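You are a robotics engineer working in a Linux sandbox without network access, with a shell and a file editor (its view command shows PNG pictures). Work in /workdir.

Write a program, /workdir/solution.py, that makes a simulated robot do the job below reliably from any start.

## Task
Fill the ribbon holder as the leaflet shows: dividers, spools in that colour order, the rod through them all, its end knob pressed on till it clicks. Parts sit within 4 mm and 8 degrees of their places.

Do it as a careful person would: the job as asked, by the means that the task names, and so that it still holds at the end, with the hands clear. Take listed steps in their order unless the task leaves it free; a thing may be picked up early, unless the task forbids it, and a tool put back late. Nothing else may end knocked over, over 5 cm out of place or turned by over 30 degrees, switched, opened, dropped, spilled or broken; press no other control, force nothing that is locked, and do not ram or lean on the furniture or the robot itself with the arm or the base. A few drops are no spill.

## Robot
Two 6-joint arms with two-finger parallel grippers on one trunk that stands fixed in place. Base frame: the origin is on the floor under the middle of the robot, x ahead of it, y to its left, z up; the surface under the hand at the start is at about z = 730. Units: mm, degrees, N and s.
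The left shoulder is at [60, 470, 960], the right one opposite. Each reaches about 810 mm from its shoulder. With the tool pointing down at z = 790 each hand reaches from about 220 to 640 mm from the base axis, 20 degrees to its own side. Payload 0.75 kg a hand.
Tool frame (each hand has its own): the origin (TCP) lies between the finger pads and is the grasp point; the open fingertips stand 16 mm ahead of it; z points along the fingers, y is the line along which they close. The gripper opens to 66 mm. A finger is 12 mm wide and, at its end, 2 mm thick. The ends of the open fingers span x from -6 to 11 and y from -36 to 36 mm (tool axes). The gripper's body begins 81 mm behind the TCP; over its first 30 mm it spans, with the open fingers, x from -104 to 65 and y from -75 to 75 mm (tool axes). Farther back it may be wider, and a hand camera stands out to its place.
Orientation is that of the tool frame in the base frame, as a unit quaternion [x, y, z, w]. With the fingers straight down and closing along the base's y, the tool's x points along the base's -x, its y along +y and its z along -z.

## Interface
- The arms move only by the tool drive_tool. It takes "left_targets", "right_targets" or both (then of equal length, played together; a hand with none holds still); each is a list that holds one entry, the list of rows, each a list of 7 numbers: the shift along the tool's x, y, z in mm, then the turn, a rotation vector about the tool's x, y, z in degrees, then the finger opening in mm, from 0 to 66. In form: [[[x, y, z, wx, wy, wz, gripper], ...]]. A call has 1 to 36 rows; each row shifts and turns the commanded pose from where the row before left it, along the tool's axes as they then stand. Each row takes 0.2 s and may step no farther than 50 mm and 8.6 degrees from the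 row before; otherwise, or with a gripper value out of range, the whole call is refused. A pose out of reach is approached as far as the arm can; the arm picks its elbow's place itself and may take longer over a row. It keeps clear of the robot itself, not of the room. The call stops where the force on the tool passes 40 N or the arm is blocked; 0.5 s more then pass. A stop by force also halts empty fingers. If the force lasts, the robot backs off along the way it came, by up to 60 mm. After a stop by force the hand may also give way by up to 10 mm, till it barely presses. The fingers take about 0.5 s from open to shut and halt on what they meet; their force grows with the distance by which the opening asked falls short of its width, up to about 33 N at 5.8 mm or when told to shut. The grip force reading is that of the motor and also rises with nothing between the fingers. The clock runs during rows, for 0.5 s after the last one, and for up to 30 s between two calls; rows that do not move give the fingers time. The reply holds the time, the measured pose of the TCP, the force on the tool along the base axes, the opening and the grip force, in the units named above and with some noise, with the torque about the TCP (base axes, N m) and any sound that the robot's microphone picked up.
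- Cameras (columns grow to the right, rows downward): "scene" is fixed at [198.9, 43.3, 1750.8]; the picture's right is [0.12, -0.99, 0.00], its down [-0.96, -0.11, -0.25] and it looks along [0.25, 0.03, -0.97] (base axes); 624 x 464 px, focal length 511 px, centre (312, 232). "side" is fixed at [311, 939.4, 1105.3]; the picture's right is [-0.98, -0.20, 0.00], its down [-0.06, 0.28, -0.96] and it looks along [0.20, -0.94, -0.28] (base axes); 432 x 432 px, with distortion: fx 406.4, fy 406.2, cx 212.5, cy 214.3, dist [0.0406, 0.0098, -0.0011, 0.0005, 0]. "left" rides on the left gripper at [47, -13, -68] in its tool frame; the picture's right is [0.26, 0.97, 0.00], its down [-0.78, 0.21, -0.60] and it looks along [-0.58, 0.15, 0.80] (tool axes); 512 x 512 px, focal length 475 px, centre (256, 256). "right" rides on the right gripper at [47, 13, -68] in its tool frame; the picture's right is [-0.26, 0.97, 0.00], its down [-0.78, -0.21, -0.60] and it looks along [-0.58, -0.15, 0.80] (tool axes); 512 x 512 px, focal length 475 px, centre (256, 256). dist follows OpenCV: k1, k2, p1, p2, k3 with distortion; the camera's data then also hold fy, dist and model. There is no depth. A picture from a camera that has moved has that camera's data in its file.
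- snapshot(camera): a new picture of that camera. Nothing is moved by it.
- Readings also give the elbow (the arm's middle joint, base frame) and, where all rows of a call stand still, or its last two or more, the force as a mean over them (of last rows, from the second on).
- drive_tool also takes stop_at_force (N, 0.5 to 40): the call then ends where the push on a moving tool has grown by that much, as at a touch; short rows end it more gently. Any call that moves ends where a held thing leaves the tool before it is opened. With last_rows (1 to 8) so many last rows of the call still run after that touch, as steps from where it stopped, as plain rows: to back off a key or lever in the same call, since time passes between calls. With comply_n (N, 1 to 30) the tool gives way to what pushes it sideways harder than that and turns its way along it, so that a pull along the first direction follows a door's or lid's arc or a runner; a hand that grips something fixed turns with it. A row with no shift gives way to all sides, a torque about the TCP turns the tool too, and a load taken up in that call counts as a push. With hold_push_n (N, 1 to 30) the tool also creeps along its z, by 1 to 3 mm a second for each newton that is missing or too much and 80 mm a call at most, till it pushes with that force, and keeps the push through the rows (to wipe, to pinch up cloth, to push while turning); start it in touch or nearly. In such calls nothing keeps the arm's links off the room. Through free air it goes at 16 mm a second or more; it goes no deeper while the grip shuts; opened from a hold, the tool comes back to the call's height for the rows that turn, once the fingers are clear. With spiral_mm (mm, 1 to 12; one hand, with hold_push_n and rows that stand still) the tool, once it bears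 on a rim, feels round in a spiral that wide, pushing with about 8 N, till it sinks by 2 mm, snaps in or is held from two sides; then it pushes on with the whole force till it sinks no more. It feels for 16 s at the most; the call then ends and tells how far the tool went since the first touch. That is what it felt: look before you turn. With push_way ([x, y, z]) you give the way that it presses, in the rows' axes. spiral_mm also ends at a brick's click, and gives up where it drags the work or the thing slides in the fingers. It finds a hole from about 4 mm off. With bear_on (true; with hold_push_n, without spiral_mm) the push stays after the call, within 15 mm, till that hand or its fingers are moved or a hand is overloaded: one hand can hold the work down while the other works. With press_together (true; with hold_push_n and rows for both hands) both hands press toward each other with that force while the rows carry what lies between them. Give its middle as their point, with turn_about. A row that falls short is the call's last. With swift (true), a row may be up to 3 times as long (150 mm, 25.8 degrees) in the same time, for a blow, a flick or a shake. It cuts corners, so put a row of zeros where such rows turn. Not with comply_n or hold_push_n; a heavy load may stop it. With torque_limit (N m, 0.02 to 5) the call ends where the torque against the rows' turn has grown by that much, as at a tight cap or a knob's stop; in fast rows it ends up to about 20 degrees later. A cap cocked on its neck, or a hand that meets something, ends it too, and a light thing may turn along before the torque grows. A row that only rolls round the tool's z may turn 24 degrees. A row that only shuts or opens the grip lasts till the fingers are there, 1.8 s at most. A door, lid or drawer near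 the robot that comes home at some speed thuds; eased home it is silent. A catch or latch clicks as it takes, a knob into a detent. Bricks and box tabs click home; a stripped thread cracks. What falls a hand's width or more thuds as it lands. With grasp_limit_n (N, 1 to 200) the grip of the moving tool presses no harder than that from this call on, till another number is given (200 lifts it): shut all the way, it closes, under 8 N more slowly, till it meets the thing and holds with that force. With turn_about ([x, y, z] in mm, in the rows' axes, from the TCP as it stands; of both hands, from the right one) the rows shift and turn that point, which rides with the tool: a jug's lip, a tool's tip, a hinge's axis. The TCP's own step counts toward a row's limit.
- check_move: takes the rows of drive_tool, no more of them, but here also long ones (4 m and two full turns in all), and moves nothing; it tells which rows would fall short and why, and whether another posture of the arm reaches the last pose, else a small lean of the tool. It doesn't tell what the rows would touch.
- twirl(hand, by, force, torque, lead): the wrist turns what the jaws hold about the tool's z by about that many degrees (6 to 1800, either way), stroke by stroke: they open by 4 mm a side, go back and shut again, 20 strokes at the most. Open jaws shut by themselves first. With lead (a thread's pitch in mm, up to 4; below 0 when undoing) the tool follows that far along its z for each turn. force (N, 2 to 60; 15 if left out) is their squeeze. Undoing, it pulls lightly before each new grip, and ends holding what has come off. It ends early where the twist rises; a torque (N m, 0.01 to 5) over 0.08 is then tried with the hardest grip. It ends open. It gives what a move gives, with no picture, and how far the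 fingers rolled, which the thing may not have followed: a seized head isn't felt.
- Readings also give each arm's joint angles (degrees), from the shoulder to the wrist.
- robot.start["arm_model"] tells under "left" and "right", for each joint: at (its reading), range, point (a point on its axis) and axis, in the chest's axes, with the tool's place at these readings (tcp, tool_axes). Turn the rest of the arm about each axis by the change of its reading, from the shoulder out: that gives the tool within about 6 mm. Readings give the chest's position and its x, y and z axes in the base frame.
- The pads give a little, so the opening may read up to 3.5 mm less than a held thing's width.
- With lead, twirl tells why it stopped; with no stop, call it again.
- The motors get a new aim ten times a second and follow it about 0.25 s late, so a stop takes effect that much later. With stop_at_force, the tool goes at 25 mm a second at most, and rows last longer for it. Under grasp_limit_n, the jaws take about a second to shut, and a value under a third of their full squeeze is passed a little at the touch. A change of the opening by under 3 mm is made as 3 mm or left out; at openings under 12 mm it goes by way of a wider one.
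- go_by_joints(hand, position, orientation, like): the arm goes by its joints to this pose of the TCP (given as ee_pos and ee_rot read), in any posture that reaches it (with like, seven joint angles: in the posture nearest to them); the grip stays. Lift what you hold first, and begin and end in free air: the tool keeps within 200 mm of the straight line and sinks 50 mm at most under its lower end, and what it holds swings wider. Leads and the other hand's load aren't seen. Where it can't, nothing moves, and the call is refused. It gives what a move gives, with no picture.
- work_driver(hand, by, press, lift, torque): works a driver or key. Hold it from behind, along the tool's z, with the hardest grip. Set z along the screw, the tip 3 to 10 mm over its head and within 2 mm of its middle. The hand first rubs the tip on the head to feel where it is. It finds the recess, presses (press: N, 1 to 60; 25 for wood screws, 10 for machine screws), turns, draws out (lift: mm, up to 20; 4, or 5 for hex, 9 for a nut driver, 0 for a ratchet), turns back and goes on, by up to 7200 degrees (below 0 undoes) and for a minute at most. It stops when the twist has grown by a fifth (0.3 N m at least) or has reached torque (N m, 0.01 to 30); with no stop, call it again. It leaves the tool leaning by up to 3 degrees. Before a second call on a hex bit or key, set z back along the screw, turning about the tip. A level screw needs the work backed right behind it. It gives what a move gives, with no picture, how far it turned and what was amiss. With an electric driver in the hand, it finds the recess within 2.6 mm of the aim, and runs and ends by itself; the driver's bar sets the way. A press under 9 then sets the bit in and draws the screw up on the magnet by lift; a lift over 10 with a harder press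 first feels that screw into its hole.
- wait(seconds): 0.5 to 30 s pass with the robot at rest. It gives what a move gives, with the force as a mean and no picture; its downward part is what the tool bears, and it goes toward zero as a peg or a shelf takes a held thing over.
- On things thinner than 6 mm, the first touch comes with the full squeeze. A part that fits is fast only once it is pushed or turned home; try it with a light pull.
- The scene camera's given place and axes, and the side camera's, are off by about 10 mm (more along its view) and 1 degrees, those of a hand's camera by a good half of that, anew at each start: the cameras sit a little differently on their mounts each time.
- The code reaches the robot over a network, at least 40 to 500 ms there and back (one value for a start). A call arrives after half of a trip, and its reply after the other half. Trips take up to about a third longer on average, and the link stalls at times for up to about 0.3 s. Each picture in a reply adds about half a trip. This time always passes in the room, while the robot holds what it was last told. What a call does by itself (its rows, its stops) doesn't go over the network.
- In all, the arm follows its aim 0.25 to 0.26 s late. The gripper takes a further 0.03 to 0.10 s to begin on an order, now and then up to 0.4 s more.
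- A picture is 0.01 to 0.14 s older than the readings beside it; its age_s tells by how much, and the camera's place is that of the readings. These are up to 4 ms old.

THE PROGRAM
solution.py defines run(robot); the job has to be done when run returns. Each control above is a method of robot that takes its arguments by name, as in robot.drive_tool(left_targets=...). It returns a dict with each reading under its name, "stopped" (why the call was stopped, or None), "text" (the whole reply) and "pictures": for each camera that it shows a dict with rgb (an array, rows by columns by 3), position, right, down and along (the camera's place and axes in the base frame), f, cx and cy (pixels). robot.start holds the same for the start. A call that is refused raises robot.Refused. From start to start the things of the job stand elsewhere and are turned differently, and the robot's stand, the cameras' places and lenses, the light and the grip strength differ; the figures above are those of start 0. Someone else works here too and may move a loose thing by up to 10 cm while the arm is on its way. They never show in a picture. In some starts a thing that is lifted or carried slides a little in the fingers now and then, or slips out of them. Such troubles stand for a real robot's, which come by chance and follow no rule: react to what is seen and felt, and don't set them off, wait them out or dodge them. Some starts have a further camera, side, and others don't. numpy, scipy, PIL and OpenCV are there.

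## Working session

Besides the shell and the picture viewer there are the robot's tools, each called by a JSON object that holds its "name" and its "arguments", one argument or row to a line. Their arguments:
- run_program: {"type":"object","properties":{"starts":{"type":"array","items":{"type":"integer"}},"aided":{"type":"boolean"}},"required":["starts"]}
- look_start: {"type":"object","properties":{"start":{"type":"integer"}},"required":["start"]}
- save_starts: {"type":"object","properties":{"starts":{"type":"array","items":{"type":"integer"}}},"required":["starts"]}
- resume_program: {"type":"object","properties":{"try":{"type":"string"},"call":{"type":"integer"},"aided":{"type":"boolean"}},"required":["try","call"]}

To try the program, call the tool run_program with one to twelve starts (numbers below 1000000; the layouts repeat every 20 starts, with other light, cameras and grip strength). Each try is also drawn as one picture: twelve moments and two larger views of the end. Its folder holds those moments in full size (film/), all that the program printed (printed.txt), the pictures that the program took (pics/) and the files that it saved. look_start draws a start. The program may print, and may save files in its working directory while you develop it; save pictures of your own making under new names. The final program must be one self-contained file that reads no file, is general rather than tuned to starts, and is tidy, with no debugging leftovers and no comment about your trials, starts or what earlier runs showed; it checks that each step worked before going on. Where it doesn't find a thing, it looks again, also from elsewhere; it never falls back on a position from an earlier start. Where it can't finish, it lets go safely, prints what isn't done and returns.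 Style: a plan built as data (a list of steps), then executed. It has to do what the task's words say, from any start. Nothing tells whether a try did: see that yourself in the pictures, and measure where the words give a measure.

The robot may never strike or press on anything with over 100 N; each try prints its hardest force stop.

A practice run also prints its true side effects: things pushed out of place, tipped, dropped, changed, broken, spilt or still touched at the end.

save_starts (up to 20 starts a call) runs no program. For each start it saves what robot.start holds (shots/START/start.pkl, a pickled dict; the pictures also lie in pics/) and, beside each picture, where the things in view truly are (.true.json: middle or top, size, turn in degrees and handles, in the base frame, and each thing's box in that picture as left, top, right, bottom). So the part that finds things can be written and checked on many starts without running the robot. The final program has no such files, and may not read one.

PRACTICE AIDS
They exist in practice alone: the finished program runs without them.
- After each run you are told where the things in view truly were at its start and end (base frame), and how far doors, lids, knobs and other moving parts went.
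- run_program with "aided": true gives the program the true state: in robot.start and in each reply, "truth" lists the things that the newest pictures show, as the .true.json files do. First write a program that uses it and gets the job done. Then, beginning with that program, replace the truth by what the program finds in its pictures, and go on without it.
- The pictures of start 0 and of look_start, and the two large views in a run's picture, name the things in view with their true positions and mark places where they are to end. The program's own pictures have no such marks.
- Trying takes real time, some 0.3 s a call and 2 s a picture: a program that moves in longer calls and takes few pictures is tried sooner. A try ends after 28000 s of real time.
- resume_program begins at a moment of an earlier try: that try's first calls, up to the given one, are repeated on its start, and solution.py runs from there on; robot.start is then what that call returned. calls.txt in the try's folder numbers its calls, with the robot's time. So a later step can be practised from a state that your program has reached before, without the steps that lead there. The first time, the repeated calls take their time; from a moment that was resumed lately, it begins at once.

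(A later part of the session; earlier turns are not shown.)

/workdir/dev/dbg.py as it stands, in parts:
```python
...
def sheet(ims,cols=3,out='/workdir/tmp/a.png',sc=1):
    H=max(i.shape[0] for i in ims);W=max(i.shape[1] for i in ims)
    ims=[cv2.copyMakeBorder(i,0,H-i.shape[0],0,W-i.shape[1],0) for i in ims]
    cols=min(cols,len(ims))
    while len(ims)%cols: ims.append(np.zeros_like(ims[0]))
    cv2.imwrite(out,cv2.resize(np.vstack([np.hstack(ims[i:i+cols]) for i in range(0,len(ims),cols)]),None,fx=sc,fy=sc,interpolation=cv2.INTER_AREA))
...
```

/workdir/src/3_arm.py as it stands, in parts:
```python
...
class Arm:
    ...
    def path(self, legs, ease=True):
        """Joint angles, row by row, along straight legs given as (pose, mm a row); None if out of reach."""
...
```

```bash
cd /workdir && cat src/6_job.py
```

```text
# ------------------------------------------------------------------ the job

HEAD_SEAT = shift(0, HOLDER_END, HOLE_HEIGHT)
POKE = turn(y=35) @ DOWN @ shift(x=5, z=-FINGER_END)  # the tool with the corner of its fingertips on a face that looks along z
PULSES = (15, 18, 21, 24, 27, 30, 34, 38)  # N


def spiral(radius, count):
    """Aims that spread evenly from the middle of a disc outwards."""
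    return ((r * np.cos(a), r * np.sin(a)) for r, a in zip(np.linspace(0, radius, count), np.arange(count) * 2.4 + 1.57))


class Job(Handler):
    """The steps of the job. Seats are poses in the holder's frame."""

    clicked = False

    def get_ready(self):
        for arm in self.arms:
            arm.calibrate(Picture(self.robot.start["pictures"][arm.side]))
            arm.settle()
        self.find_board()
        for arm, point in ((self.left, (-30, 0, 0)), (self.right, (-50, -200, 0))):
            self.view(arm, np.array(point, float), 280)

    def recover(self):
        """After trouble, find out anew where everything is, and empty the hands."""
        if self.overhead is not None:
            self.survey()
        self.empty_hands()

    def offset(self, arm, seat):
        """How the held part lies from a seat."""
        return twist(inv(self.holder.pose @ seat) @ arm.tool @ arm.hold, np.eye(4))

    def watch(self, arm):
        """Look, and make sure that the holder, as far as it shows, is where it is thought to be."""
        self.look(arm)
        if self.holder.seen > 30 and self.holder.support < 0.5:
            raise Trouble("the holder is not where it was expected")

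    def sits(self, part, seat):
        """Whether a divider or a spool, as last seen, is in its seat."""
        if part.pose is None:
            return False
        off = inv(self.holder.pose @ seat) @ part.pose
        square = abs(off[1, 1]) > 0.99 and (part.shape is SPOOL or off[2, 2] > 0.99)
        return square and norm(off[:3, 3]) < (7 if part.shape is SPOOL else 3.5)

    def check_seated(self, arm, part, seat):
        part.pose, part.rides_on = self.holder.pose @ seat, self.holder.name
        part.doubt = np.r_[0.5, 0.3, 0.3, 0.3, 0.3, 0.3] if part.shape is DIVIDER else np.r_[1.5, 1.5, 0.3, 0.3, 0, 1.5]
        arm.opening = 66
        view = self.vantage(arm, part.pose[:3, 3] + (0, 0, 10), 150)
        if view is not None:
            arm.move((view, FAST))
        self.confirm(arm, part, (0.7, 0.4, 2, 0.5, 2, 0.5) if part.shape is DIVIDER else (2, 2, 2, 0.5, 0, 2))
        say('SEATED', part.name, P(inv(self.holder.pose @ seat) @ part.pose), 'holder', P(self.holder.pose))  #dev
        if not self.sits(part, seat):
            part.rides_on = None
            raise Trouble(f"the {part.name} does not sit in its place")

    def slot_divider(self, number):
        divider = self.dividers[number]
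        seat, mouth = shift(0, GROOVES[number], HOLDER_FLOOR), shift(0, GROOVES[number], HOLDER_SIDE)
        if self.sits(divider, seat):
            divider.rides_on = self.holder.name
            return
        arm = self.fetch(divider, self.holder.pose @ seat, self.arms)

        def over(x, y, z):
            return self.holder.pose @ mouth @ shift(x, y, z) @ inv(arm.hold)

        arm.travel(over(0, 0, 9))
        trim = np.zeros(2)
        for aim in ((0, 0), (0, 0), (-1, 0), (1, 0), (-0.5, 0.6), (-0.5, -0.6), (-1.8, 0), (1.8, 0)):
            self.watch(arm)
            say('  over', self.offset(arm, mouth), 'hold', twist(arm.hold, arm.grasped))  #dev
            arm.move((over(*aim - trim, 4), 6), (over(*aim - trim, -3.5), 3), free=False)
            landed = self.offset(arm, mouth)
            say('  PECK', aim, landed, arm.force)  #dev
            if landed[2] < -1 and self.lower(arm, self.holder.pose @ mouth @ shift(*landed[:2], -6), 1) < 1.5:
                break
            trim += 0.4 * (landed[:2] - aim)
            arm.move((shift(z=7 - self.offset(arm, mouth)[2]) @ arm.tool, 5))
        else:
            raise Trouble(f"the {divider.name} did not enter its grooves")
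        self.lower(arm, self.holder.pose @ seat @ shift(*self.offset(arm, seat)[:2]), 1)
        self.release(arm, 16)
        self.check_seated(arm, divider, seat)

    def lay_spool(self, colour, bay):
        spool, seat = self.spools[colour], shift(0, BAYS[bay], HOLDER_FLOOR + SPOOL_RADIUS)
        if self.sits(spool, seat):
            spool.rides_on = self.holder.name
            return
        arm = self.fetch(spool, self.holder.pose @ seat, self.arms)

        def over(height):
            return self.holder.pose @ seat @ shift(z=height) @ inv(arm.hold)

        def sinks_to(height):
            self.watch(arm)
            say('  over', self.offset(arm, seat), 'hold', twist(arm.hold, arm.grasped))  #dev
            arm.move((over(height + 12), 5), (over(height), 5), free=False)
            return self.offset(arm, seat)[2] < height + 4

        arm.travel(over(54))
        for _ in range(3):
            if sinks_to(36) and sinks_to(8):
                break
            arm.move((shift(z=54 - self.offset(arm, seat)[2]) @ arm.tool, 8))
        else:
            raise Trouble(f"the {spool.name} did not enter its bay")
        self.watch(arm)
        tips = carry(seat @ inv(arm.hold), [finger_corner(0, 1, 0, near, 0) for near in (0, 1)])
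        rim = HOLDER_TOP if bay in (0, len(BAYS) - 1) else HOLDER_FLOOR + DIVIDER_HEIGHT
        self.lower(arm, self.holder.pose @ seat @ shift(z=max(rim + 1 - tips[:, 2].min(), 0)), 0)
        self.release(arm, arm.width + 5)
        self.check_seated(arm, spool, seat)

    def take_head(self):
        """Take the rod by its head with the left hand, where it sticks in the holder."""
        pose = self.rod.pose
        upright = max((pose @ likeness for likeness in LIKENESSES[ROD]), key=lambda pose: pose[2, 2])
        grip = max(FITTING[ROD], key=lambda grip: min(self.left.comfort(upright @ grip.tool), EASY_ELBOW))
        self.grasp(self.rod, Hold(self.left, grip, upright, 50, 0, 0), upright[:3, :3] @ (0, 20, 25))

    def rod_along(self, out, aim=(0, 0)):
        """The left tool's pose with the rod so far from home, and its tip off the axis by the aim."""
        inside = ROD_TIP - out
        sway = (shift(aim[0], 0, aim[1]) if inside < 30 else
                turn(x=-np.degrees(aim[1] / inside), z=np.degrees(aim[0] / inside)))
        return self.holder.pose @ HEAD_SEAT @ sway @ shift(y=out) @ inv(self.left.hold)

    def thread_rod(self):
        arm, rod = self.left, self.rod
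        if rod.pose is not None and self.in_holder(carry(rod.pose, (0, 25 - ROD_TIP, 0)), carry(rod.pose, (0, -ROD_TIP, 0))):
            self.make_way(arm)
            self.take_head()
        else:
            self.fetch(rod, self.holder.pose @ HEAD_SEAT, [arm])
            arm.travel(shift(z=15) @ self.rod_along(ROD_TIP + 20))
            self.watch(arm)
            arm.move((self.rod_along(ROD_TIP + 8), 6))
        try:
            self.feed_rod()
        except Trouble:
            if arm.held:
                arm.move((self.rod_along(self.offset(arm, HEAD_SEAT)[1] + 5), 4), (self.rod_along(ROD_TIP + 20), 8), free=False)
            raise
        self.release(arm, arm.width + 14)
        rod.pose, rod.doubt = self.holder.pose @ HEAD_SEAT, np.r_[0.5, 1.5, 0.5, 0.3, 0, 0.3]
        self.confirm(arm, rod, 2 * rod.doubt)
        say('SEATED rod', P(inv(self.holder.pose @ HEAD_SEAT) @ rod.pose))  #dev
        if norm((inv(self.holder.pose @ HEAD_SEAT) @ rod.pose)[:3, 3]) > 5:
            raise Trouble("the rod is not home")
        rod.rides_on = self.holder.name

    def in_holder(self, *points):
        """Whether any of these points lies in the bore that runs through the holder and the spools."""
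        x, y, z = carry(inv(self.holder.pose @ HEAD_SEAT), points).T
        return ((np.hypot(x, z) < 9) & (y < 2) & (y > -ROD_TIP)).any()

    def feed_rod(self):
        """Push the held rod home in short steps; where it catches, feel round for the next hole."""
        arm, aims = self.left, spiral(4, 24)
        self.watch(arm)
        aim, out, stood = next(aims), self.offset(arm, HEAD_SEAT)[1], self.holder.pose
        while out > 1:
            before, target = out, max(out - 9, -1)
            arm.move((self.rod_along(target, aim), 4), free=False)
            self.watch(arm)
            out = self.offset(arm, HEAD_SEAT)[1]
            say('  FEED %.1f' % target, np.array(aim), self.offset(arm, HEAD_SEAT), 'tip', carry(inv(self.holder.pose @ HEAD_SEAT) @ arm.tool @ arm.hold, [(0, -ROD_TIP, 0)])[0], arm.force, 'holder', P(self.holder.pose)[[0, 1, 5]], 'hold', twist(arm.hold, arm.grasped))  #dev
            if before - out < 0.5 * (before - target):
                if out < 3.5:
                    return
                aim = next(aims, None)
                if aim is None or norm((self.holder.pose - stood)[:3, 3]) > 12:
                    raise Trouble("the rod does not go through")
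                arm.move((self.rod_along(out + 4, aim), 4), free=False)
                out = self.offset(arm, HEAD_SEAT)[1]

    def end_seat(self, arm):
        """The frame on a hand's end of the holder: z points out along the rod, x is spun to suit the arm."""
        side = 1 if arm is self.left else -1
        seats = [shift(0, side * HOLDER_END, HOLE_HEIGHT) @ turn(x=-90 * side) @ turn(z=-side * (90 + spin))
                 for spin in (0, 10, 20, 30)]
        return max(seats, key=lambda seat: min(arm.comfort(self.holder.pose @ seat @ shift(z=15) @ POKE), 70))

    def creep(self, arm, seat, tool, aim, outs):
        """Bring a tool pose along a seat's axis through these distances, correcting its sideways miss at each."""
        trim = np.zeros(2)
        for number, out in enumerate(outs):
            if number % 2 == 0:
                self.watch(arm)
            arm.move((self.holder.pose @ seat @ shift(*aim - trim, out) @ tool(), 3), free=False)
            reached = (inv(self.holder.pose @ seat) @ arm.tool @ inv(tool()))[:3, 3]
            say('  creep %.1f' % out, np.array(aim), reached, 'trim', trim, arm.force)  #dev
            trim += 0.7 * (reached[:2] - aim)
        return reached[2]

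    def face_end(self, arm, part):
        """Bring the open hand before the rod's head or the knob, and make sure that it is there."""
        approach = self.holder.pose @ self.end_seat(arm) @ shift(z=KNOB_HEIGHT + 25) @ POKE
        arm.opening = 66
        if norm(twist(approach, arm.tool)[:3]) > 45:
            arm.travel(shift(z=20) @ approach)
            self.watch(arm)
        arm.move((approach, 8))
        self.confirm(arm, part, (0.7, 3, 0.7, 1, 0, 1))

    def touch_end(self, arm, part, gap):
        """Set the fingertips, a little apart, on the rod's head or the knob, and push that to within this gap."""
        self.face_end(arm, part)
        seat = self.end_seat(arm)
        out = (inv(self.holder.pose @ seat) @ part.pose)[2, 3]
        arm.grip(12)
        self.creep(arm, seat, lambda: POKE, (0, 0), KNOB_HEIGHT + np.r_[out + np.arange(13, 3, -3), min(out, gap) + 0.5])

    def knob_on_rod(self):
        """Whether the knob, as last seen, is on the rod's tip."""
        if self.knob.pose is None:
            return False
        off = inv(self.holder.pose @ self.end_seat(self.right)) @ self.knob.pose
        return norm(off[:2, 3]) < 4 and off[2, 2] > 0.95 and abs(off[2, 3]) < 12

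    def fit_knob(self):
        """Press knob and rod together in the grips that put them on or, at a second go, with the fingertips."""
        try:
            if not self.knob_on_rod():
                self.start_knob()
                checkpoint(self, 'started')  #dev
                self.clicked = self.press() and self.withstands_pull()
            elif not self.clicked:
                self.touch_end(self.left, self.rod, 0.5)
                self.touch_end(self.right, self.knob, KNOB_LIP)
                self.clicked = self.press()
        finally:
            self.leave_ends()
        self.knob.pose = self.holder.pose @ self.end_seat(self.right) @ shift(z=2)
        self.knob.rides_on, self.knob.doubt = self.holder.name, np.r_[0.5, 1, 0.5, 0.5, 0, 0.5]
        self.face_end(self.right, self.knob)
        say('SEATED knob', P(inv(self.holder.pose @ self.end_seat(self.right)) @ self.knob.pose), self.knob.seen, self.knob.support, 'holder', P(self.holder.pose))  #dev
        if not self.clicked:
            raise Trouble("the knob did not click home")

    def leave_ends(self):
        """Let go of the rod and of the knob on it, and draw the hands back along the rod."""
        for arm in self.arms:
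            if arm.held and arm.held.rides_on:
                arm.held = None
                arm.grip(arm.width + 14)
        for arm in self.arms:
            seat = self.holder.pose @ self.end_seat(arm)
            if norm(arm.tool[:3, 3] - seat[:3, 3]) < 50:
                arm.move((shift(*25 * seat[:3, 2]) @ arm.tool, 5), free=False)

    def start_knob(self):
        """Slip the knob over the rod's tip, while the left hand keeps the rod home."""
        left, right, seat = self.left, self.right, self.end_seat(self.right)

        def along(out):
            return self.holder.pose @ seat @ shift(z=out) @ inv(right.hold)

        self.clicked = False
        self.fetch(self.knob, self.holder.pose @ seat, [right])
        right.travel(shift(z=25) @ along(50))
        self.watch(right)
        right.move((along(30), 8))
        self.take_head()
        checkpoint(self, 'both')  #dev
        for aim in spiral(2.6, 12):
            left.move((self.rod_along(-1), 3), free=False)
            backing = left.tool
            out = self.creep(right, seat, lambda: inv(right.hold), aim, (26, 23, 20, 17, 14.5, KNOB_LIP))
            left.take(right.reply)
            out -= twist(backing, left.tool)[:3] @ self.holder.pose[:3, 1]
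            say('  KNOB', np.array(aim), 'out %.1f' % out, twist(left.tool, backing))  #dev
            if out < 9:
                self.knob.rides_on = self.holder.name
                return
            right.move((along(29), 4), free=False)
        raise Trouble("the knob does not go onto the rod")

    def press(self):
        """Press the hands toward each other along the rod, in ever harder pulses; tells whether the knob clicked."""
        axis = self.holder.pose[:3, 1]
        self.push([arm.tool for arm in self.arms], [2, 4, 4])
        anchors = [arm.tool for arm in self.arms]
        for force in PULSES:
            ramp = np.linspace(3, force, force // 10 + 2).tolist()
            clicked = "snap" in self.push(anchors, ramp[1:] + 3 * [force] + ramp[::-1])
            drifts = np.array([twist(arm.tool, anchor)[:3] for arm, anchor in zip(self.arms, anchors)])
            say('  PRESS', force, clicked, *[twist(arm.tool, anchor) for arm, anchor in zip(self.arms, anchors)], 'closed %.1f' % ((drifts[1] - drifts[0]) @ axis), self.left.force, self.right.force)  #dev
            if clicked or norm(drifts, axis=1).max() > 6:
                break
        return clicked

    def withstands_pull(self):
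        """Whether the hands, holding rod and knob, stay together under a light pull."""
        anchors = [arm.tool for arm in self.arms]
        self.push(anchors, [0, -1, -2, -2])
        left, right = (twist(arm.tool, anchor)[:3] @ self.holder.pose[:3, 1] for arm, anchor in zip(self.arms, anchors))
        say('  PULL %.1f' % (left - right))  #dev
        self.push(anchors, [0, 1, 2])
        return left - right < 2

    def push(self, poses, forces):
        """Let both hands press inward along the rod with these forces, a row each; returns what was heard.

        Sounds between two calls are not reported, so a pulse has to begin and end within one.
        """
        axis = self.holder.pose[:3, 1]
        rows = [[], []]
        for force in forces:
            steps = [arm.rows([arm.pressing(pose, way * force * axis)]) for arm, pose, way in zip(self.arms, poses, (-1, 1))]
            for own, step in zip(rows, steps):
                own += step + [[0] * 6 + step[-1][6:]] * (max(map(len, steps)) - len(step))
        reply = self.robot.drive_tool(left_targets=rows[:1], right_targets=rows[1:])
        for arm in self.arms:
            arm.take(reply)
            if reply["stopped"]:
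                arm.settle()
        return str(reply.get("heard", ""))

    def stand_clear(self):
        self.empty_hands()
        for arm in self.arms:
            self.park(arm)


Step = namedtuple("Step", "text action arguments")
COLOUR_ORDER = ("red", "orange", "yellow", "green", "purple")  # from left to right, as on the leaflet
PLAN = [
    Step("find the board and the parts", Job.get_ready, ()),
    *(Step(f"slot divider {number + 1} into its grooves", Job.slot_divider, (number,)) for number in range(len(GROOVES))),
    *(Step(f"lay the {colour} spool in its bay", Job.lay_spool, (colour, bay)) for bay, colour in enumerate(COLOUR_ORDER)),
    Step("push the rod through from the left", Job.thread_rod, ()),
    Step("press the knob on till it clicks", Job.fit_knob, ()),
    Step("take the hands clear", Job.stand_clear, ()),
]
ATTEMPTS = 6


def carry_out(job, step):
    """Try a step, taking stock anew after each failure; tells whether it worked."""
    for attempt in range(ATTEMPTS):
        try:
            if attempt:
                job.recover()
            step.action(job, *step.arguments)
            checkpoint(job, step.action.__name__ + ''.join(map(str, step.arguments[:1])))  #dev
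            return True
        except (Trouble, job.robot.Refused) as trouble:
            print(f"Trying to {step.text}: {trouble}.")
            say('TROUBLE', step.text, trouble)  #dev
    return False


def run(robot):
    job = Job(robot)
    for number, step in enumerate(PLAN):
        if not carry_out(job, step):
            carry_out(job, PLAN[-1])
            print("Not done: " + "; ".join(step.text for step in PLAN[number:-1]) + ".")
            return
    print("The ribbon holder is filled.")
```

```bash
cd /workdir && cat dev/hooks.py dev/full.py dev/b.sh dev/sum.sh dev/e17.py dev/plan3.py dev/v.py; ls dev
```

```text
# ---------------- dev hooks
import pickle, time, os
np.set_printoptions(suppress=True, linewidth=200, precision=1)
DEV = dict(n=0, calls=0, log=[], truth=None, t=0)
def say(*a):
    with open('dev.txt', 'a') as f: print('[c%d t%.0f]' % (DEV['calls'], DEV['t']), *a, file=f)
class Rec:
    def __init__(s, robot): s.r = robot; s.start = DEV['start'] = robot.start; s.Refused = robot.Refused
    def __getattr__(s, name):
        if name.startswith('__') or name == 'r': raise AttributeError(name)
        f = getattr(s.r, name)
        def call(**kw):
            r = f(**kw); DEV['calls'] += 1; DEV['t'] = r.get('clock', DEV['t'])
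            if name == 'snapshot': DEV['shot'] = r['pictures'][kw['camera']]
            if r.get('truth'): DEV['truth'] = r['truth']
            extra = [l for l in r['text'].split('\n') if not l.startswith(('left', 'right', 'chest', 'clock', 'stops so far'))]
            if name != 'snapshot' and (extra or r['stopped']): say('  TEXT', r['stopped'], extra)
            return r
        return call
    def __getstate__(s): return {}
def overlay(fits, label):
    p = fits[-1].picture; keep = p.camera
    im = (255 * (p.rgb[:, :, ::-1] / 255) ** .75).astype(np.uint8).copy()
    for fit in fits:
        p.camera = fit.camera
        if len(fit.points) >= 8:
            px = p.project(fit.points); off, w = p.find_edges(px, fit.normals, 3)
            for q, a, o in zip(px, w, off):
                cv2.circle(im, tuple((q * 16).astype(int)), 14, (255, 0, 0) if a < .2 else (0, 255, 0) if abs(o) < 1 else (0, 0, 255), -1, cv2.LINE_AA, 4)
    p.camera = keep
    if im.shape[0] == im.shape[1]: im = im[::-1, ::-1].copy()
    cv2.putText(im, label, (3, 18), 0, .65, (0, 255, 255), 2)
    cv2.imwrite('v%03d.jpg' % DEV['calls'], im, [1, 88])
_fit_init = Fit.__init__
FITS = []
def _fit(self, *a, **k): _fit_init(self, *a, **k); FITS.append(self)
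Fit.__init__ = _fit
_look = Bench.look
def look(self, arm, *a, **k):
    FITS.clear(); T0 = arm.tool; h0 = arm.hold; e0 = arm.errors.copy()
    try: return _look(self, arm, *a, **k)
    finally:
        if FITS:
            f = FITS[-1]; f = ([x for x in FITS if x.things[1:] and x.things[1].seen == self.holder.seen and x.things[1].support == self.holder.support] or [f])[-1]; held = [x for x in FITS[:-1] if len(x.things) == 1]; held = [x for x in held if x.things[0].pose is arm.hold] or held[:1]
            say('  look', arm.side[0], 'n%d sup%.2f' % (len(f.points), f.support), 'dtool', twist(arm.tool, T0),
                ' '.join('%s:%d/%.2f' % (t.name.replace('divider ', 'd').replace(' spool', ''), t.seen, t.support) for t in f.things if t.seen > 10),
                ('HELD %d/%.2f %s' % (held[0].things[0].seen, held[0].things[0].support, twist(arm.hold, h0))) if held and arm.held else '')
            overlay(held + [f], '%d %s' % (DEV['calls'], arm.side))
            if DEV.get('keep'): pickle.dump(dict(shot=DEV['shot'], side=arm.side, mount=arm.mount, gap=arm.gap, fits=[dict(camera=x.camera, things=[(t.name, t.pose, t.seen, t.support) for t in x.things]) for x in held + [f]]), open('k%03d.pkl' % DEV['calls'], 'wb'))
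Bench.look = look
def P(pose): return twist(pose, np.eye(4))
def things_of(b): return [b.holder] + b.parts
def checkpoint(bench, name):
    say('CHECKPOINT', name)
    th = things_of(bench)
    arms = [{k: (th.index(v) if k == 'held' and v is not None else v) for k, v in a.__dict__.items() if k not in ('robot', 'chain')} for a in bench.arms]
    plain = lambda d: {k: v for k, v in d.items() if isinstance(v, (np.ndarray, int, float, str, tuple, bool, type(None))) and not (isinstance(v, tuple) and v and isinstance(v[0], Arm))}
    pickle.dump(dict(start=DEV['start'], arms=arms, things=[plain(t.__dict__) for t in th], bench=plain(bench.__dict__), calls=DEV['calls']), open('cp_%s.pkl' % name, 'wb'))
def restore(robot, path):
    d = pickle.load(open(path, 'rb')); robot.start = DEV['start'] = d['start']; DEV['calls'] = d['calls']
    bench = Job(robot); th = things_of(bench)
    for a, x in zip(bench.arms, d['arms']):
        a.__dict__.update(x); a.held = None if x['held'] is None else th[x['held']]
    for t, x in zip(th, d['things']): t.__dict__.update(x)
    bench.__dict__.update(d['bench']); bench.holder.pose[2, 3] = MAT_TOP
    return bench

def resume(robot, paths):
    """Pick the checkpoint whose joints match the present readings."""
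    now = robot.start
    for path in paths:
        d = pickle.load(open('/workdir/runs/' + path, 'rb'))
        if all(abs(np.array(a['reply'][a['side'] + '_ee_pos']) - now[a['side'] + '_ee_pos']).max() < 3 for a in d['arms']):
            job = restore(robot, '/workdir/runs/' + path); DEV['t'] = now['clock']; say('RESUMED', path)
            for arm in job.arms: arm.take(now)
            return job
    raise SystemExit('no checkpoint')

_drive = Arm.drive
def drive(self, commands, **o):
    r = _drive(self, commands, **o)
    with open('joints.txt', 'a') as f: print(DEV['calls'], int(self.side == 'left'), *np.r_[self.command, self.joints, self.force, self.reply[self.side + '_torque'], self.chain.forward(self.joints)[1].ravel()].round(4), file=f)
    return r
Arm.drive = drive

_follow = Arm.follow
def follow(self, path, free=True):
    q0 = self.joints
    try: return _follow(self, path, free)
    finally:
        if path is not None:
            ways = np.zeros(6)
            for a, b in zip(path, path[1:]): ways = np.clip(ways + (b - a) / 0.08, -1, 1)
            with open('moves.txt', 'a') as f: print(DEV['calls'], int(self.side == 'left'), int(free), int(bool(self.held)), len(path), *np.r_[q0, path[-1], ways, self.command, self.joints, self.chain.forward(self.joints)[1].ravel()].round(4), file=f)
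Arm.follow = follow


import traceback
def verdict(robot):
    r = robot.snapshot(camera='scene'); t = r.get('truth')
    if not t: return
    t = t['things'] if isinstance(t, dict) else t
    get = lambda n: np.array([x['centre'] for x in t if x['name'] == n]).reshape(-1, 3)
    d, s, rod, knob = get('divider'), get('ribbon spool'), get('spool rod'), get('end knob')
    if len(d) == 4 and len(rod) and len(knob):
        o = d.mean(0); u = (rod[0] - knob[0]) * [1, 1, 0]; u /= norm(u); R = np.array([np.cross(u, [0, 0, 1]), u, [0, 0, 1]])
        rel = lambda a: sorted(((a - o * [1, 1, 0]) @ R.T).tolist(), key=lambda p: -p[1])
        dd = np.array(rel(d)) - [(0, y, 768.5) for y in GROOVES]
        ds = np.array(rel(s)) - [(0, y, 774.5) for y in BAYS] if len(s) == 5 else np.full((1, 3), 99.)
        say('VERDICT div %.1f spool %.1f' % (norm(dd, axis=1).max(), norm(ds, axis=1).max()), 'spool y', ds[:, 1], 'x', ds[:, 0], 'rod', np.array(rel(rod))[0], 'knob', np.array(rel(knob))[0], 'tilts', [x['tilt'] for x in t if x['name'] in ('divider', 'ribbon spool')])
    else: say('VERDICT incomplete', len(d), len(s), len(rod), len(knob))
_run = run
def run(robot):
    robot = Rec(robot)
    try: _run(robot); verdict(robot)
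    except Exception: say(traceback.format_exc()); print('CRASH', traceback.format_exc()[-300:])
#!/bin/bash
# b.sh experiment.py : dev build
cd /workdir; cat src/[1-9]_*.py dev/hooks.py "$@" > solution.py; python3 -m py_compile solution.py; date
#!/bin/bash
# sum.sh RUN : one short report for each start
cd /workdir
for d in $(ls -dv runs/$1_*); do f=$d/dev.txt
echo "== $d  pecks $(grep -c PECK $f) feeds $(grep -c FEED $f) knobtries $(grep -c ' KNOB' $f) press $(grep PRESS $f | awk '{printf "%s%s ",$4,($5=="True"?"!":"")}') pull $(grep PULL $f | awk '{printf "%s ",$4}') $(grep 'SEATED knob' $f | tail -1 | sed -E 's/.*holder/holder/')"
grep -E "TROUBLE|LOCATE|Error|VERDICT|heard: [^s]" $f | cut -c1-210
grep TEXT $f | grep -v "TEXT None" | awk '{c=$1; $1=$2=$3=""; print c $0}' | cut -c1-80 | tr '\n' ';'; echo
done

def tilt_now(robot):
    t = robot.snapshot(camera='right')['truth']; t = t['things'] if isinstance(t, dict) else t
    return [(x['centre'], x['tilt']) for x in t if x['name'] == 'divider' and x['centre'][0] < 300][0]
def run(robot):
    robot = Rec(robot)
    job = resume(robot, ['030_start48/cp_slot_divider1.pkl']); job.misses = deque(); arm = job.right; part = job.dividers[2]
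    hold, spot = job.route(part, job.holder.pose @ shift(0, -14, 8), job.arms)
    job.pick(part, hold); pose = spot.pose
    arm.travel(shift(z=10) @ pose @ inv(arm.hold))
    rng = np.random.default_rng(0); res = {}
    grips = dict(centre=pinch(shift(z=26), 4, 0, 0), side=pinch(shift(-13, 0, 21), 4, 0, 0), side10=pinch(shift(-13, 0, 21), 4, 10, 0))
    name = 'centre'
    for n in range(72):
        soft = n // 3 % 2
        job.look(arm); job.lower(arm, pose, 6)
        for k in range(4):
            arm.drive([arm.joints + arm.lead(arm.joints, 0)]); c0, t0 = tilt_now(robot); held, arm.held = arm.held, None
            if soft or k: arm.opening = 3.4; arm.drive([arm.command]); g = arm.gap, arm.reply['right_grip_force']
            else: g = None
            arm.opening = 12; arm.drive([arm.command]); c1, t1 = tilt_now(robot)
            say('REL', name, soft, k, t0, t1, np.array(c1) - c0, g); res.setdefault((name, soft, k), []).append(t1)
            if t1 < 3: break
            arm.grip(0); arm.held = held; job.lower(arm, pose, 6)
        part.pose = arm.tool @ arm.hold; part.pose = nudge(pose, twist(part.pose, pose) * [1, 1, 0, 0, 0, 1]); arm.held = None
        arm.grip(32); job.confirm(arm, part, 2 * LEVEL_DOUBT)
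        name = list(grips)[(n + 1) % 3]; grip = grips[name]
        arm.move((part.pose @ grip.tool @ shift(*rng.normal(0, [0.7, 0.7, 0.7])), 12), free=False); job.confirm(arm, part)
        arm.grip(0); say('GAP', name, arm.gap)
        slide = twist(inv(arm.tool) @ part.pose @ grip.tool, np.eye(4)) * [1, 0, 1, 0, 1, 0]
        arm.held, arm.width = part, 4; arm.hold = arm.grasped = nudge(np.eye(4), slide) @ inv(grip.tool)
        arm.move((shift(z=10) @ pose @ inv(arm.hold), 7))
    for k, v in res.items(): say('RES', k, v)
import sys;sys.path.insert(0,'/workdir/dev');from reach import *
def job_for(n):
    T=[]
    for f in glob.glob('/workdir/shots/%d/pics/*.true.json'%n):
        d=json.load(open(f));T+=d if isinstance(d,list) else d.get('things',[])
    h=[t for t in T if t['name']=='ribbon holder'][0]['centre'];k=[t for t in T if t['name']=='end knob']
    r=R();r.start=pickle.load(open('/workdir/shots/%d/start.pkl'%n,'rb'));b=Job(r)
    for a in b.arms: a.base=shift(-h[0],-h[1],-739)
    for d,y in zip(b.dividers,RACK_SLOTS): d.pose=shift(RACK_X,y)
    for j,s in enumerate(b.spools.values()): s.pose=shift(-110,-95-52*((j*2+n)%5),26.8)
    b.rod.pose=shift(-130,280,18.5);b.knob.pose=shift(k[0]['centre'][0]-h[0],k[0]['centre'][1]-h[1]) if k else shift(-100,50)
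    return b,h
def goals(b):
    H=b.holder.pose
    return [(d,H@shift(0,y,8),b.arms) for d,y in zip(b.dividers,GROOVES)]+[(s,H@shift(0,y,34.8),b.arms) for s,y in zip(b.spools.values(),BAYS)]+[(b.rod,H@HEAD_SEAT,[b.left]),(b.knob,H@b.end_seat(b.right),[b.right])]
def plan(b,p,goal,arms):
    out=[];t=time.time()
    for _ in range(5):
        try: h,spot=b.route(p,goal,arms)
        except Trouble as e: out.append('FAIL');break
        tool=h.pose@h.grip.tool
        out.append('%s w%d o%d l%.0f/%.0f e%.0f'%(h.arm.side[0],h.grip.width,h.opening,np.degrees(np.arccos(-tool[2,2])),np.degrees(np.arccos(-h.grip.tool[2,2])),h.ease))
        if spot is None: break
        p.pose=spot.pose;out.append('>%s'%twist(spot.pose,np.eye(4)).round().astype(int)[[0,1,2,5]])
    return ' '.join(out)+' %.1fs'%(time.time()-t)
if __name__=='__main__':
    for n in map(int,sys.argv[1:]):
        b,h=job_for(n);print('layout',n,h[:2])
        for p,goal,arms in goals(b):
            print('  ',p.name,plan(b,p,goal,arms));p.pose=goal
import sys,glob,cv2,numpy as np,re
# v.py run cols scale [first last | list]
sys.path.insert(0,'/workdir/dev');from dbg import sheet
fs=sorted(glob.glob('/workdir/runs/'+sys.argv[1]+'/v*.jpg'),key=lambda f:int(re.findall(r'v(\d+)',f)[-1]));n=[int(re.findall(r'v(\d+)',f)[-1]) for f in fs]
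sel=[]
for a in sys.argv[4:] or ['0-9999']:
    lo,hi=(a.split('-')*2)[:2];sel+=[f for f,k in zip(fs,n) if int(lo)<=k<=int(hi)]
sheet([cv2.imread(f) for f in sel],int(sys.argv[2]),sc=float(sys.argv[3]))
b.sh
base0.py
base1.py
body.py
bundle.py
bundle2.py
bundle3.py
common.py
dbg.py
e1.py
e10.py
e11.py
e12.py
e13.py
e14.py
e15.py
e16.py
e17.py
e2.py
e3.py
e4.py
e5.py
e6.py
e7.py
e8.py
e9.py
fing.py
full.py
geo.py
held.py
held2.py
hooks.py
j1.py
j2.py
j3.py
j4.py
j5.py
jl.py
kn1.py
kn2.py
knob.py
mont.py
par.json
par2.json
par3.json
plan.py
plan2.py
plan3.py
plan4.py
press_log.py
pull.py
reach.py
stiff.py
sum.sh
v.py
v0.py
zoom.py
```

```bash
cd /workdir && for d in runs/030_*; do echo == $d; grep -E "SEATED .* spool" $d/dev.txt | sed -E 's/holder.*//' | cut -c1-100; grep VERDICT $d/dev.txt | cut -c1-150; done; grep -B14 "SEATED green" runs/030_start43/dev.txt | cut -c1-220
```

```text
== runs/030_start41
[c185 t371] SEATED red spool [-1.5 -0.6  0.7  0.1  0.  -0.4] 
[c224 t442] SEATED orange spool [ 1.  -0.3  1.   0.1  0.  -0. ] 
[c246 t478] SEATED yellow spool [-2.8 -1.1  0.6 -0.3 -0.  -0.6] 
[c267 t511] SEATED green spool [-4.2 -0.3  1.1 -1.  -0.  -0.9] 
[c290 t546] SEATED purple spool [ 2.3 -1.1  0.7 -0.2 -0.  -0.5] 
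[c433 t782] VERDICT div 0.9 spool 2.6 spool y [-0.3 -0.3 -0.2  0.8 -0.3] x [ 1.   2.4 -2.3 -1.9  2.5] rod [ -0.1   4.8 774. ] knob [ -0.1 -85.3 774. ]
== runs/030_start42
[c184 t327] SEATED red spool [-4.2  0.9  1.4  0.7 -0.  -0.2] 
[c224 t399] SEATED orange spool [ 1.4  0.2  0.9 -0.6  0.  -0.9] 
[c263 t470] SEATED yellow spool [ 0.5 -1.3 -0.3 -1.3  0.  -1.5] 
[c283 t501] SEATED green spool [ 2.8 -0.1  0.5 -1.4  0.  -1.2] 
[c303 t536] SEATED purple spool [-2.8 -0.3  0.8 -0.1  0.   0. ] 
[c413 t722] VERDICT div 0.9 spool 3.0 spool y [ 1.  1. -1.  0.  0.] x [-2.2  1.8  2.8  2.8 -2.2] rod [ -0.2   4.  774. ] knob [ -0.2 -85.  774. ] tilt
== runs/030_start43
[c153 t298] SEATED red spool [-0.1 -1.1  1.4  0.8 -0.  -0.5] 
[c187 t374] SEATED orange spool [0.  1.3 1.2 0.1 0.  1.2] 
[c207 t411] SEATED yellow spool [ 2.1  0.6  1.1 -0.  -0.   0.1] 
[c228 t446] SEATED green spool [-2.9  1.4  0.8  0.   0.   0.7] 
[c247 t480] SEATED purple spool [-4.4 -2.2  1.8 -0.2 -0.  -0.1] 
[c366 t687] VERDICT div 1.0 spool 4.0 spool y [-1.5  0.4  0.4  1.5 -1.4] x [ 1.1  2.2  2.3 -1.6 -3.7] rod [ -0.6   3.5 774. ] knob [ -0.6 -85.5 774. ]
== runs/030_start44
[c186 t312] SEATED red spool [-1.2  0.3  1.6 -0.2  0.   0.4] 
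[c224 t377] SEATED orange spool [-4.4 -0.2  1.3 -1.1  0.  -0.9] 
[c263 t442] SEATED yellow spool [ 0.  -1.1 -0.5 -1.5  0.  -1.8] 
[c285 t474] SEATED green spool [ 0.3 -0.1  0.8 -0.1  0.  -0.9] 
[c308 t511] SEATED purple spool [-4.  -1.6  1.3  0.  -0.  -0.9] 
[c440 t713] VERDICT div 1.0 spool 3.0 spool y [ 0.7 -0.3 -0.2 -0.2 -1.3] x [-1.9 -2.6  1.8  1.1 -2.6] rod [ -0.3   4.7 774. ] knob [ -0.3 -85.3 774. ]
== runs/030_start46
[c174 t287] SEATED red spool [-2.  -1.6  0.8 -0.2  0.  -0.7] 
[c215 t354] SEATED orange spool [ 2.3 -0.7  1.4  0.  -0.   0.1] 
[c255 t420] SEATED yellow spool [-3.4  0.3  1.1  0.1 -0.   0.2] 
[c275 t450] SEATED green spool [ 2.5 -0.7  1.  -0.1  0.   0.5] 
[c296 t485] SEATED purple spool [ 2.1 -0.3  0.8 -0.   0.   0.6] 
[c409 t658] VERDICT div 1.0 spool 2.6 spool y [-1.2 -0.2  0.8 -0.2  0.8] x [-1.5  1.5  0.5  2.5  1.5] rod [ -0.5   4.8 774. ] knob [ -0.5 -85.2 774. ]
== runs/030_start47
[c190 t314] SEATED red spool [-4.3  0.9  1.1  0.2  0.  -0.3] 
[c230 t382] SEATED orange spool [-0.2  0.1  1.3 -0.4 -0.  -1.1] 
[c270 t450] SEATED yellow spool [-0.9 -0.9  0.5 -1.5 -0.  -1.4] 
[c290 t480] SEATED green spool [-0.1 -0.4  1.4 -0.2 -0.  -0.7] 
[c311 t513] SEATED purple spool [-4.2  0.6  1.3  0.1  0.  -0.9] 
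[c420 t687] VERDICT div 0.6 spool 3.3 spool y [ 1.  1. -0. -0. -0.] x [-3.1  0.2 -1.5 -1.2 -2.9] rod [ -0.5   4.  774. ] knob [ -0.5 -85.  774. ] tilt
== runs/030_start48
[c171 t380] VERDICT div 189.4 spool 181.9 spool y [ -35.6  -56.9  -78.2  -99.5 -120.8] x [ -69.6  -86.1 -102.7 -119.2 -135.8] rod [  5.9 308.4 757. ] 
== runs/030_start49
[c194 t407] SEATED red spool [ 0.3  1.3  1.5  0.2 -0.   0.1] 
[c235 t485] SEATED orange spool [-0.9 -1.4  1.  -1.1  0.  -1.6] 
[c255 t521] SEATED yellow spool [-2.3 -1.1  1.2 -0.1  0.   0.1] 
[c275 t555] SEATED green spool [-4.2 -0.1  1.2 -0.1  0.  -0.1] 
[c294 t588] SEATED purple spool [ 2.6  0.2  1.  -0.1  0.  -0.5] 
[c458 t885] VERDICT div 0.9 spool 3.1 spool y [ 1.2  0.2 -1.8 -0.8  0.2] x [ 0.  3. -1.  0.  3.] rod [  0.    4.2 774. ] knob [  0.  -85.8 774. ] tilt
[c207 t411] route green spool right width 18 open 46 ease 70 tool [-106.6  -94.9   59.9    0.    -5.     0. ] grip [ -5.5   0.   32.8   0.  -20.    0. ] spot None
[c209 t416]   look r n722 sup0.91 dtool [-0.8  1.  -0.9  0.1 -0.1  0. ] board:369/0.96 holder:123/0.79 green:146/0.91 purple:31/0.97 knob:53/0.81 
[c211 t419]   look r n760 sup0.92 dtool [ 0.1  0.3 -0.4 -0.  -0.1 -0.1] board:350/0.96 holder:142/0.87 green:224/0.95 knob:44/0.70 
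[c211 t419]   miss [ 0.3  0.2  1.   0.2 -0.  -0.2]
[c213 t422]   gap 17.1 32.9 [-0.4  0.2  0.2 -0.1  0.   0.1]
[c216 t428]   look r n428 sup0.93 dtool [ 1.4  0.2  0.5 -0.1  0.4 -0.2] board:102/0.99 holder:130/0.91 d2:19/0.95 d3:30/0.92 orange:60/0.96 yellow:78/0.90 HELD 160/0.96 [ 0.6 -0.1  0.4  0.3  0.5  0.5]
[c216 t428]   over [ 0.  -0.9 52.8 -0.2  1.2 -0.6] hold [ 0.6 -0.1  0.4  0.3  0.5  0.5]
[c218 t430]   look r n474 sup0.90 dtool [-0.4  0.1 -0.3 -0.   0.   0. ] board:38/0.98 holder:154/0.83 d2:21/0.94 d3:44/0.87 orange:95/0.93 yellow:112/0.96 HELD 160/0.98 [-0. -0.  0.  0. -0.  0.]
[c218 t430]   over [-0.9  0.5 35.6 -0.2 -0.1  0.2] hold [ 0.6 -0.1  0.4  0.3  0.5  0.5]
[c220 t434]   look r n583 sup0.93 dtool [-0.6 -0.2 -0.1 -0.  -0.1 -0. ] board:15/1.00 holder:143/0.84 d2:39/0.97 d3:75/0.85 d4:37/0.96 orange:137/0.99 yellow:137/0.97 HELD 161/0.91 [-0.  -0.   0.1  0.1 -0.1 -0. ]
[c221 t436]   lower 3.1 [ 0.4  1.   3.9  0.2 -0.2  0. ] [-2.4 -3.3  2.1]
[c222 t437]   lower 0.0 [ 0.3  1.1  1.1  0.3 -0.1  0.1] [-0.6 -2.3  4.5]
[c223 t438]   lower 0.0 [ 0.2  1.2  1.1  0.1 -0.2  0.1] [-6.6 -7.6  2. ]
[c228 t446]   look r n1140 sup0.91 dtool [-1.  -2.   1.1 -0.2 -0.1  0.1] board:164/0.90 holder:287/0.95 d2:33/0.83 d3:49/0.81 d4:90/0.74 red:42/0.83 orange:128/0.95 yellow:187/0.92 green:160/0.92 
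[c228 t446] SEATED green spool [-2.9  1.4  0.8  0.   0.   0.7] holder [-0.3  0.4  0.8  0.   0.  -0. ]
```

```bash
cd /workdir && cat dev/e16.py; cat dev/dbg.py dev/reach.py | head -80; ls runs | tail -12; for r in runs/031* runs/032*; do echo $r; grep -E "LOCATE|TROUBLE|route|RESUMED" $r/dev.txt | cut -c1-200 | head -30; done
```

```text
def truth_say(tag, robot):
    robot.snapshot(camera='side') if 'side' in DEV['start']['pictures'] else robot.snapshot(camera='right')
    t = DEV['truth']
    t = t['things'] if isinstance(t, dict) else t
    say('TRUTH', tag, [(x['name'][:9], x['centre']) for x in t if x['name'] in ('spool rod', 'end knob', 'ribbon holder')], [x for x in t if x['name'] == 'end knob'] if tag == 0 else '')
def run(robot):
    robot = Rec(robot)
    job = resume(robot, ['026_start14/cp_gripped.pkl']); left, right = job.arms
    axis = job.holder.pose[:3, 1]; anchors = [a.tool for a in job.arms]
    truth_say(0, robot)
    for force in (2, 4, 6, 10, 14, 19, 22, 24, 25.5):
        heard = job.push(anchors, force * axis)
        d = np.array([twist(arm.tool, anchor) for arm, anchor in zip(job.arms, anchors)])
        say('PRESS', force, heard, *d, 'closed %.1f' % ((d[1] - d[0])[:3] @ axis), left.force, right.force)
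        truth_say(force, robot)
    job.push(anchors, 1 * axis); truth_say('eased', robot)
    for force in (-2, -4, -6, -8, -11, -14):
        heard = job.push(anchors, force * axis)
        d = np.array([twist(arm.tool, anchor) for arm, anchor in zip(job.arms, anchors)])
        say('PULL', force, heard, *d, 'closed %.1f' % ((d[1] - d[0])[:3] @ axis), left.force, right.force)
        truth_say(force, robot)
        if heard: break
import sys,os,glob,pickle,json,time
import numpy as np
def lib(*parts):
    g={'__name__':'lib'}
    for f in sorted(glob.glob('/workdir/src/*.py')):
        if not parts or os.path.basename(f)[0] in parts: exec(compile(open(f).read(),f,'exec'),g)
    return g
import cv2
np.set_printoptions(suppress=True,linewidth=200,precision=2)
def show(fit,up=True,sc=1,label=''):
    p=fit.picture;p.camera=fit.camera
    im=cv2.resize((255*(p.rgb[:,:,::-1]/255)**.75).astype(np.uint8),None,fx=sc,fy=sc,interpolation=cv2.INTER_CUBIC)
    if len(fit.points):
        px=p.project(fit.points);off,w=p.find_edges(px,fit.normals,3)
        for q,a,o in zip(px,w,off):
            cv2.circle(im,tuple(((q+.5)*sc*16-8).astype(int)),14,(255,0,0) if a<.2 else (0,255,0) if abs(o)<1 else (0,0,255),-1,cv2.LINE_AA,4)
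    im=im[::-1,::-1].copy() if up else im
    cv2.putText(im,label,(3,14),0,.5,(0,255,255),1);return im
def sheet(ims,cols=3,out='/workdir/tmp/a.png',sc=1):
    H=max(i.shape[0] for i in ims);W=max(i.shape[1] for i in ims)
    ims=[cv2.copyMakeBorder(i,0,H-i.shape[0],0,W-i.shape[1],0) for i in ims]
    cols=min(cols,len(ims))
    while len(ims)%cols: ims.append(np.zeros_like(ims[0]))
    cv2.imwrite(out,cv2.resize(np.vstack([np.hstack(ims[i:i+cols]) for i in range(0,len(ims),cols)]),None,fx=sc,fy=sc,interpolation=cv2.INTER_AREA))
COL=[(255,0,0),(0,140,255),(0,170,0),(0,0,255),(200,0,200),(60,60,60),(200,200,0),(0,200,200)]
def plot(ys,title='',x=None,W=700,H=330,names=None,lim=None,lines=True):
    ys=np.array(ys,float);ys=ys[:,None] if ys.ndim==1 else ys
    x=np.arange(len(ys)) if x is None else np.array(x,float)
    im=np.full((H,W,3),255,np.uint8);lo,hi=lim or (np.nanmin(ys),np.nanmax(ys));hi+=1e-6
    X=lambda v:int(45+(W-55)*(v-x.min())/(np.ptp(x)+1e-9));Y=lambda v:int(H-18-(H-42)*(v-lo)/(hi-lo))
    st=[s for s in(.01,.02,.05,.1,.2,.5,1,2,5,10,20,50,100,1000) if (hi-lo)/s<10][0]
    for v in np.arange(np.ceil(lo/st)*st,hi,st): cv2.line(im,(45,Y(v)),(W,Y(v)),(215,215,215));cv2.putText(im,'%.2f'%v,(0,Y(v)+4),0,.4,(0,0,0))
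    for v in np.linspace(x.min(),x.max(),6): cv2.putText(im,'%.1f'%v,(X(v)-15,H-3),0,.4,(0,0,0))
    for j in range(ys.shape[1]):
        p=[(X(a),Y(b)) for a,b in zip(x,ys[:,j]) if np.isfinite(b)]
        if lines: cv2.polylines(im,[np.array(p)],False,COL[j%8],1,cv2.LINE_AA)
        for q in p: cv2.circle(im,q,2,COL[j%8],-1)
        cv2.putText(im,(names or [str(k+1) for k in range(9)])[j],(W-330+45*j,14),0,.5,COL[j%8],2)
    cv2.putText(im,title,(50,14),0,.5,(0,0,0),1);return im
import sys;sys.path.insert(0,'/workdir/dev');from dbg import *
g=lib();globals().update({k:v for k,v in g.items() if not k.startswith('__')})
class R: pass
LAY={0:(490,122),1:(440,172),3:(440,22),4:(540,122),5:(440,122),6:(490,72),10:(440,-28),12:(490,172)}
def bench_for(n):
    r=R();r.start=pickle.load(open('/workdir/shots/%d/start.pkl'%n,'rb'));b=Bench(r)
    for a in b.arms: a.base=shift(-LAY[n][0],-LAY[n][1],-739)
    return b
def elbow(a,p,seed=None):
    j=a.joints_for(p,seed);return '--' if j is None else '%2d'%j[2]
if __name__=='__main__':
    b=bench_for(0);print(b.left.chain.limits.T,b.right.chain.limits.T);print(b.left.chain.points,b.left.chain.tool[:3,3], b.left.chain.home,b.right.chain.home)
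    for n in LAY:
        b=bench_for(n);print('layout',n,LAY[n])
        for a in b.arms:
            pts=[(-14,42,70),(-14,-42,70),(0,-56,90),(26,-190,43),(26,-310,43)]+[(-110,-95-52*k,60) for k in range(5)]
            print(' ',a.side[0],' | '.join(' '.join(elbow(a,shift(*p)@turn(y=-l)@DOWN) for l in (10,20,30)) for p in pts))
029_start6
030_start41
030_start42
030_start43
030_start44
030_start46
030_start47
030_start48
030_start49
031_start48
032_start48
033_start48
runs/031_start48
runs/032_start48
[c100 t193] RESUMED 030_start48/cp_slot_divider1.pklgrep: runs/031_start48/dev.txt: No such file or directory
```

```bash
cd /workdir && grep -E "LOCATE|TROUBLE|route|find_holder|stands" runs/030_start48/dev.txt | cut -c1-220 | tail -32; ls runs/030_start48 | grep -v "^v" ; ls runs/030_start48/pics | tail -30 | tr '\n' ' '
```

```text
[c13 t24] route divider 1 right width 4 open 32 ease 58 tool [  36.2 -189.8   41.5   23.5    0.  -178.4] grip [ 4.1  0.  41.5  0.  15.   0. ] spot (array([-178., -150.,    0.,    0.,    0.,   60.]), 59)
[c32 t64]   stands [-0.1 -1.1  0.   0.   0.   0.4]
[c32 t64] route divider 1 left width 4 open 32 ease 69 tool [-170.9 -137.3   36.8  -10.4   -6.1 -119.2] grip [-15.8   0.   36.8   0.  -10.    0. ] spot None
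[c57 t112] route divider 2 right width 4 open 32 ease 52 tool [  39.9 -230.1   42.     0.     0.    -0.2] grip [-0.  0. 42.  0.  0.  0.] spot (array([-178., -125.,    0.,    0.,    0.,   60.]), 70)
[c75 t145]   stands [ 0.1 -0.6  0.   0.   0.   0. ]
[c75 t145] route divider 2 left width 4 open 32 ease 70 tool [-169.3 -111.    36.8  -10.5   -6.  -119.7] grip [-15.8   0.   36.8   0.  -10.    0. ] spot None
[c100 t192] route divider 3 right width 4 open 32 ease 64 tool [  40.  -270.2   42.     0.     0.     0.3] grip [-0.  0. 42.  0.  0.  0.] spot (array([-178., -125.,    0.,    0.,    0.,   60.]), 70)
[c118 t224] TROUBLE slot divider 3 into its grooves the divider 3 is not where it was expected
[c122 t232] find_holder [-0.2  2.   0.8  0.   0.  -0.1] 0.9574468
[c124 t238] LOCATE divider 3 [-185.  -138.4   15. ] [-173.9 -128.1    4.5   52.   -91.5  -89.9] 145 0.89 1.5
[c124 t238] TROUBLE slot divider 3 into its grooves the divider 3 lies so that no hand can bring it to its place
[c127 t251] find_holder [-0.2  2.   0.8  0.   0.  -0.1] 0.95893925
[c129 t256] LOCATE divider 3 [ 4.6 70.8 15. ] [ -12.7   62.5    2.2   11.7  -44.3 -102.4] 52 0.74 1.5
[c129 t256] TROUBLE slot divider 3 into its grooves the divider 3 lies so that no hand can bring it to its place
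[c132 t264] find_holder [-0.2  2.1  0.8  0.   0.  -0.1] 0.95104307
[c134 t270] LOCATE divider 3 [-191.5 -142.    15. ] [-173.9 -127.5    4.9   51.4  -94.3  -87.5] 128 0.91 1.5
[c134 t270] TROUBLE slot divider 3 into its grooves the divider 3 lies so that no hand can bring it to its place
[c137 t283] find_holder [-0.2  2.   0.8  0.   0.  -0.1] 0.9597751
[c137 t283] TROUBLE slot divider 3 into its grooves the divider 3 lies so that no hand can bring it to its place
[c138 t283] find_holder [-0.2  2.   0.8  0.   0.  -0.1] 0.95262164
[c140 t290] LOCATE divider 3 [171.4 477.1  15. ] [150.5 483.4  -1.8  15.3  65.1  16.6] 79 0.51 1.5
[c142 t300] LOCATE divider 3 [171.4 477.1  15. ] [151.6 481.6  -0.3  31.2  80.4  35.6] 70 0.63 1.5
[c149 t322] LOCATE divider 3 [   7.8 -266.6   15. ] [  14.9 -276.     3.8   -3.5  -28.4  -91.3] 79 0.58 1.5
[c152 t336] LOCATE divider 3 [   7.8 -266.6   15. ] [  14.8 -263.3   18.9   -2.3   -4.4  -91. ] 119 0.56 1.5
[c154 t346] LOCATE divider 3 [  46.  -287.6   15. ] [  55.9 -288.8    0.2   14.2  -15.3  -89.3] 78 0.89 1.5
[c154 t346] route divider 3 right width 4 open 32 ease 70 tool [  42.3 -288.2   39.9  -15.3  -14.2   88.9] grip [-0.  0. 42.  0.  0.  0.] spot (array([-178., -125.,    0.,    0.,    0.,   60.]), 70)
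[c167 t372] TROUBLE slot divider 3 into its grooves the divider 3 was not gripped
calls.txt
cp_get_ready.pkl
cp_slot_divider0.pkl
cp_slot_divider1.pkl
cp_stand_clear.pkl
dev.txt
film
film.png
joints.txt
moves.txt
pics
printed.txt
solution.py
161_right.json 161_right.png 165_scene.json 165_scene.png 166_scene.json 166_scene.png 168_left.json 168_left.png 171_left.json 171_left.png 177_right.json 177_right.png 179_right.json 179_right.png 183_right.json 183_right.png 185_right.json 185_right.png 189_right.json 189_right.png 191_right.json 191_right.png 193_right.json 193_right.png 195_right.json 195_right.png 197_right.json 197_right.png 204_scene.json 204_scene.png 
```

```bash
cd /workdir && python3 - <<'E'
import sys;sys.path.insert(0,'dev');from dbg import *
ims=[cv2.imread('runs/030_start48/v124.jpg'),cv2.imread('runs/030_start48/v129.jpg'),cv2.imread('runs/030_start48/pics/122_scene.png'),cv2.imread('runs/030_start48/v154.jpg')]
sheet(ims,2,sc=0.9)
E
```

```text
[ WARN:0@0.016] global loadsave.cpp:275 findDecoder imread_('runs/030_start48/pics/122_scene.png'): can't open/read file: check file path/integrity
Traceback (most recent call last):
  File "<stdin>", line 3, in <module>
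  File "/workdir/dev/dbg.py", line 20, in sheet
    H=max(i.shape[0] for i in ims);W=max(i.shape[1] for i in ims)
  File "/workdir/dev/dbg.py", line 20, in <genexpr>
    H=max(i.shape[0] for i in ims);W=max(i.shape[1] for i in ims)
          ^^^^^^^
AttributeError: 'NoneType' object has no attribute 'shape'
```

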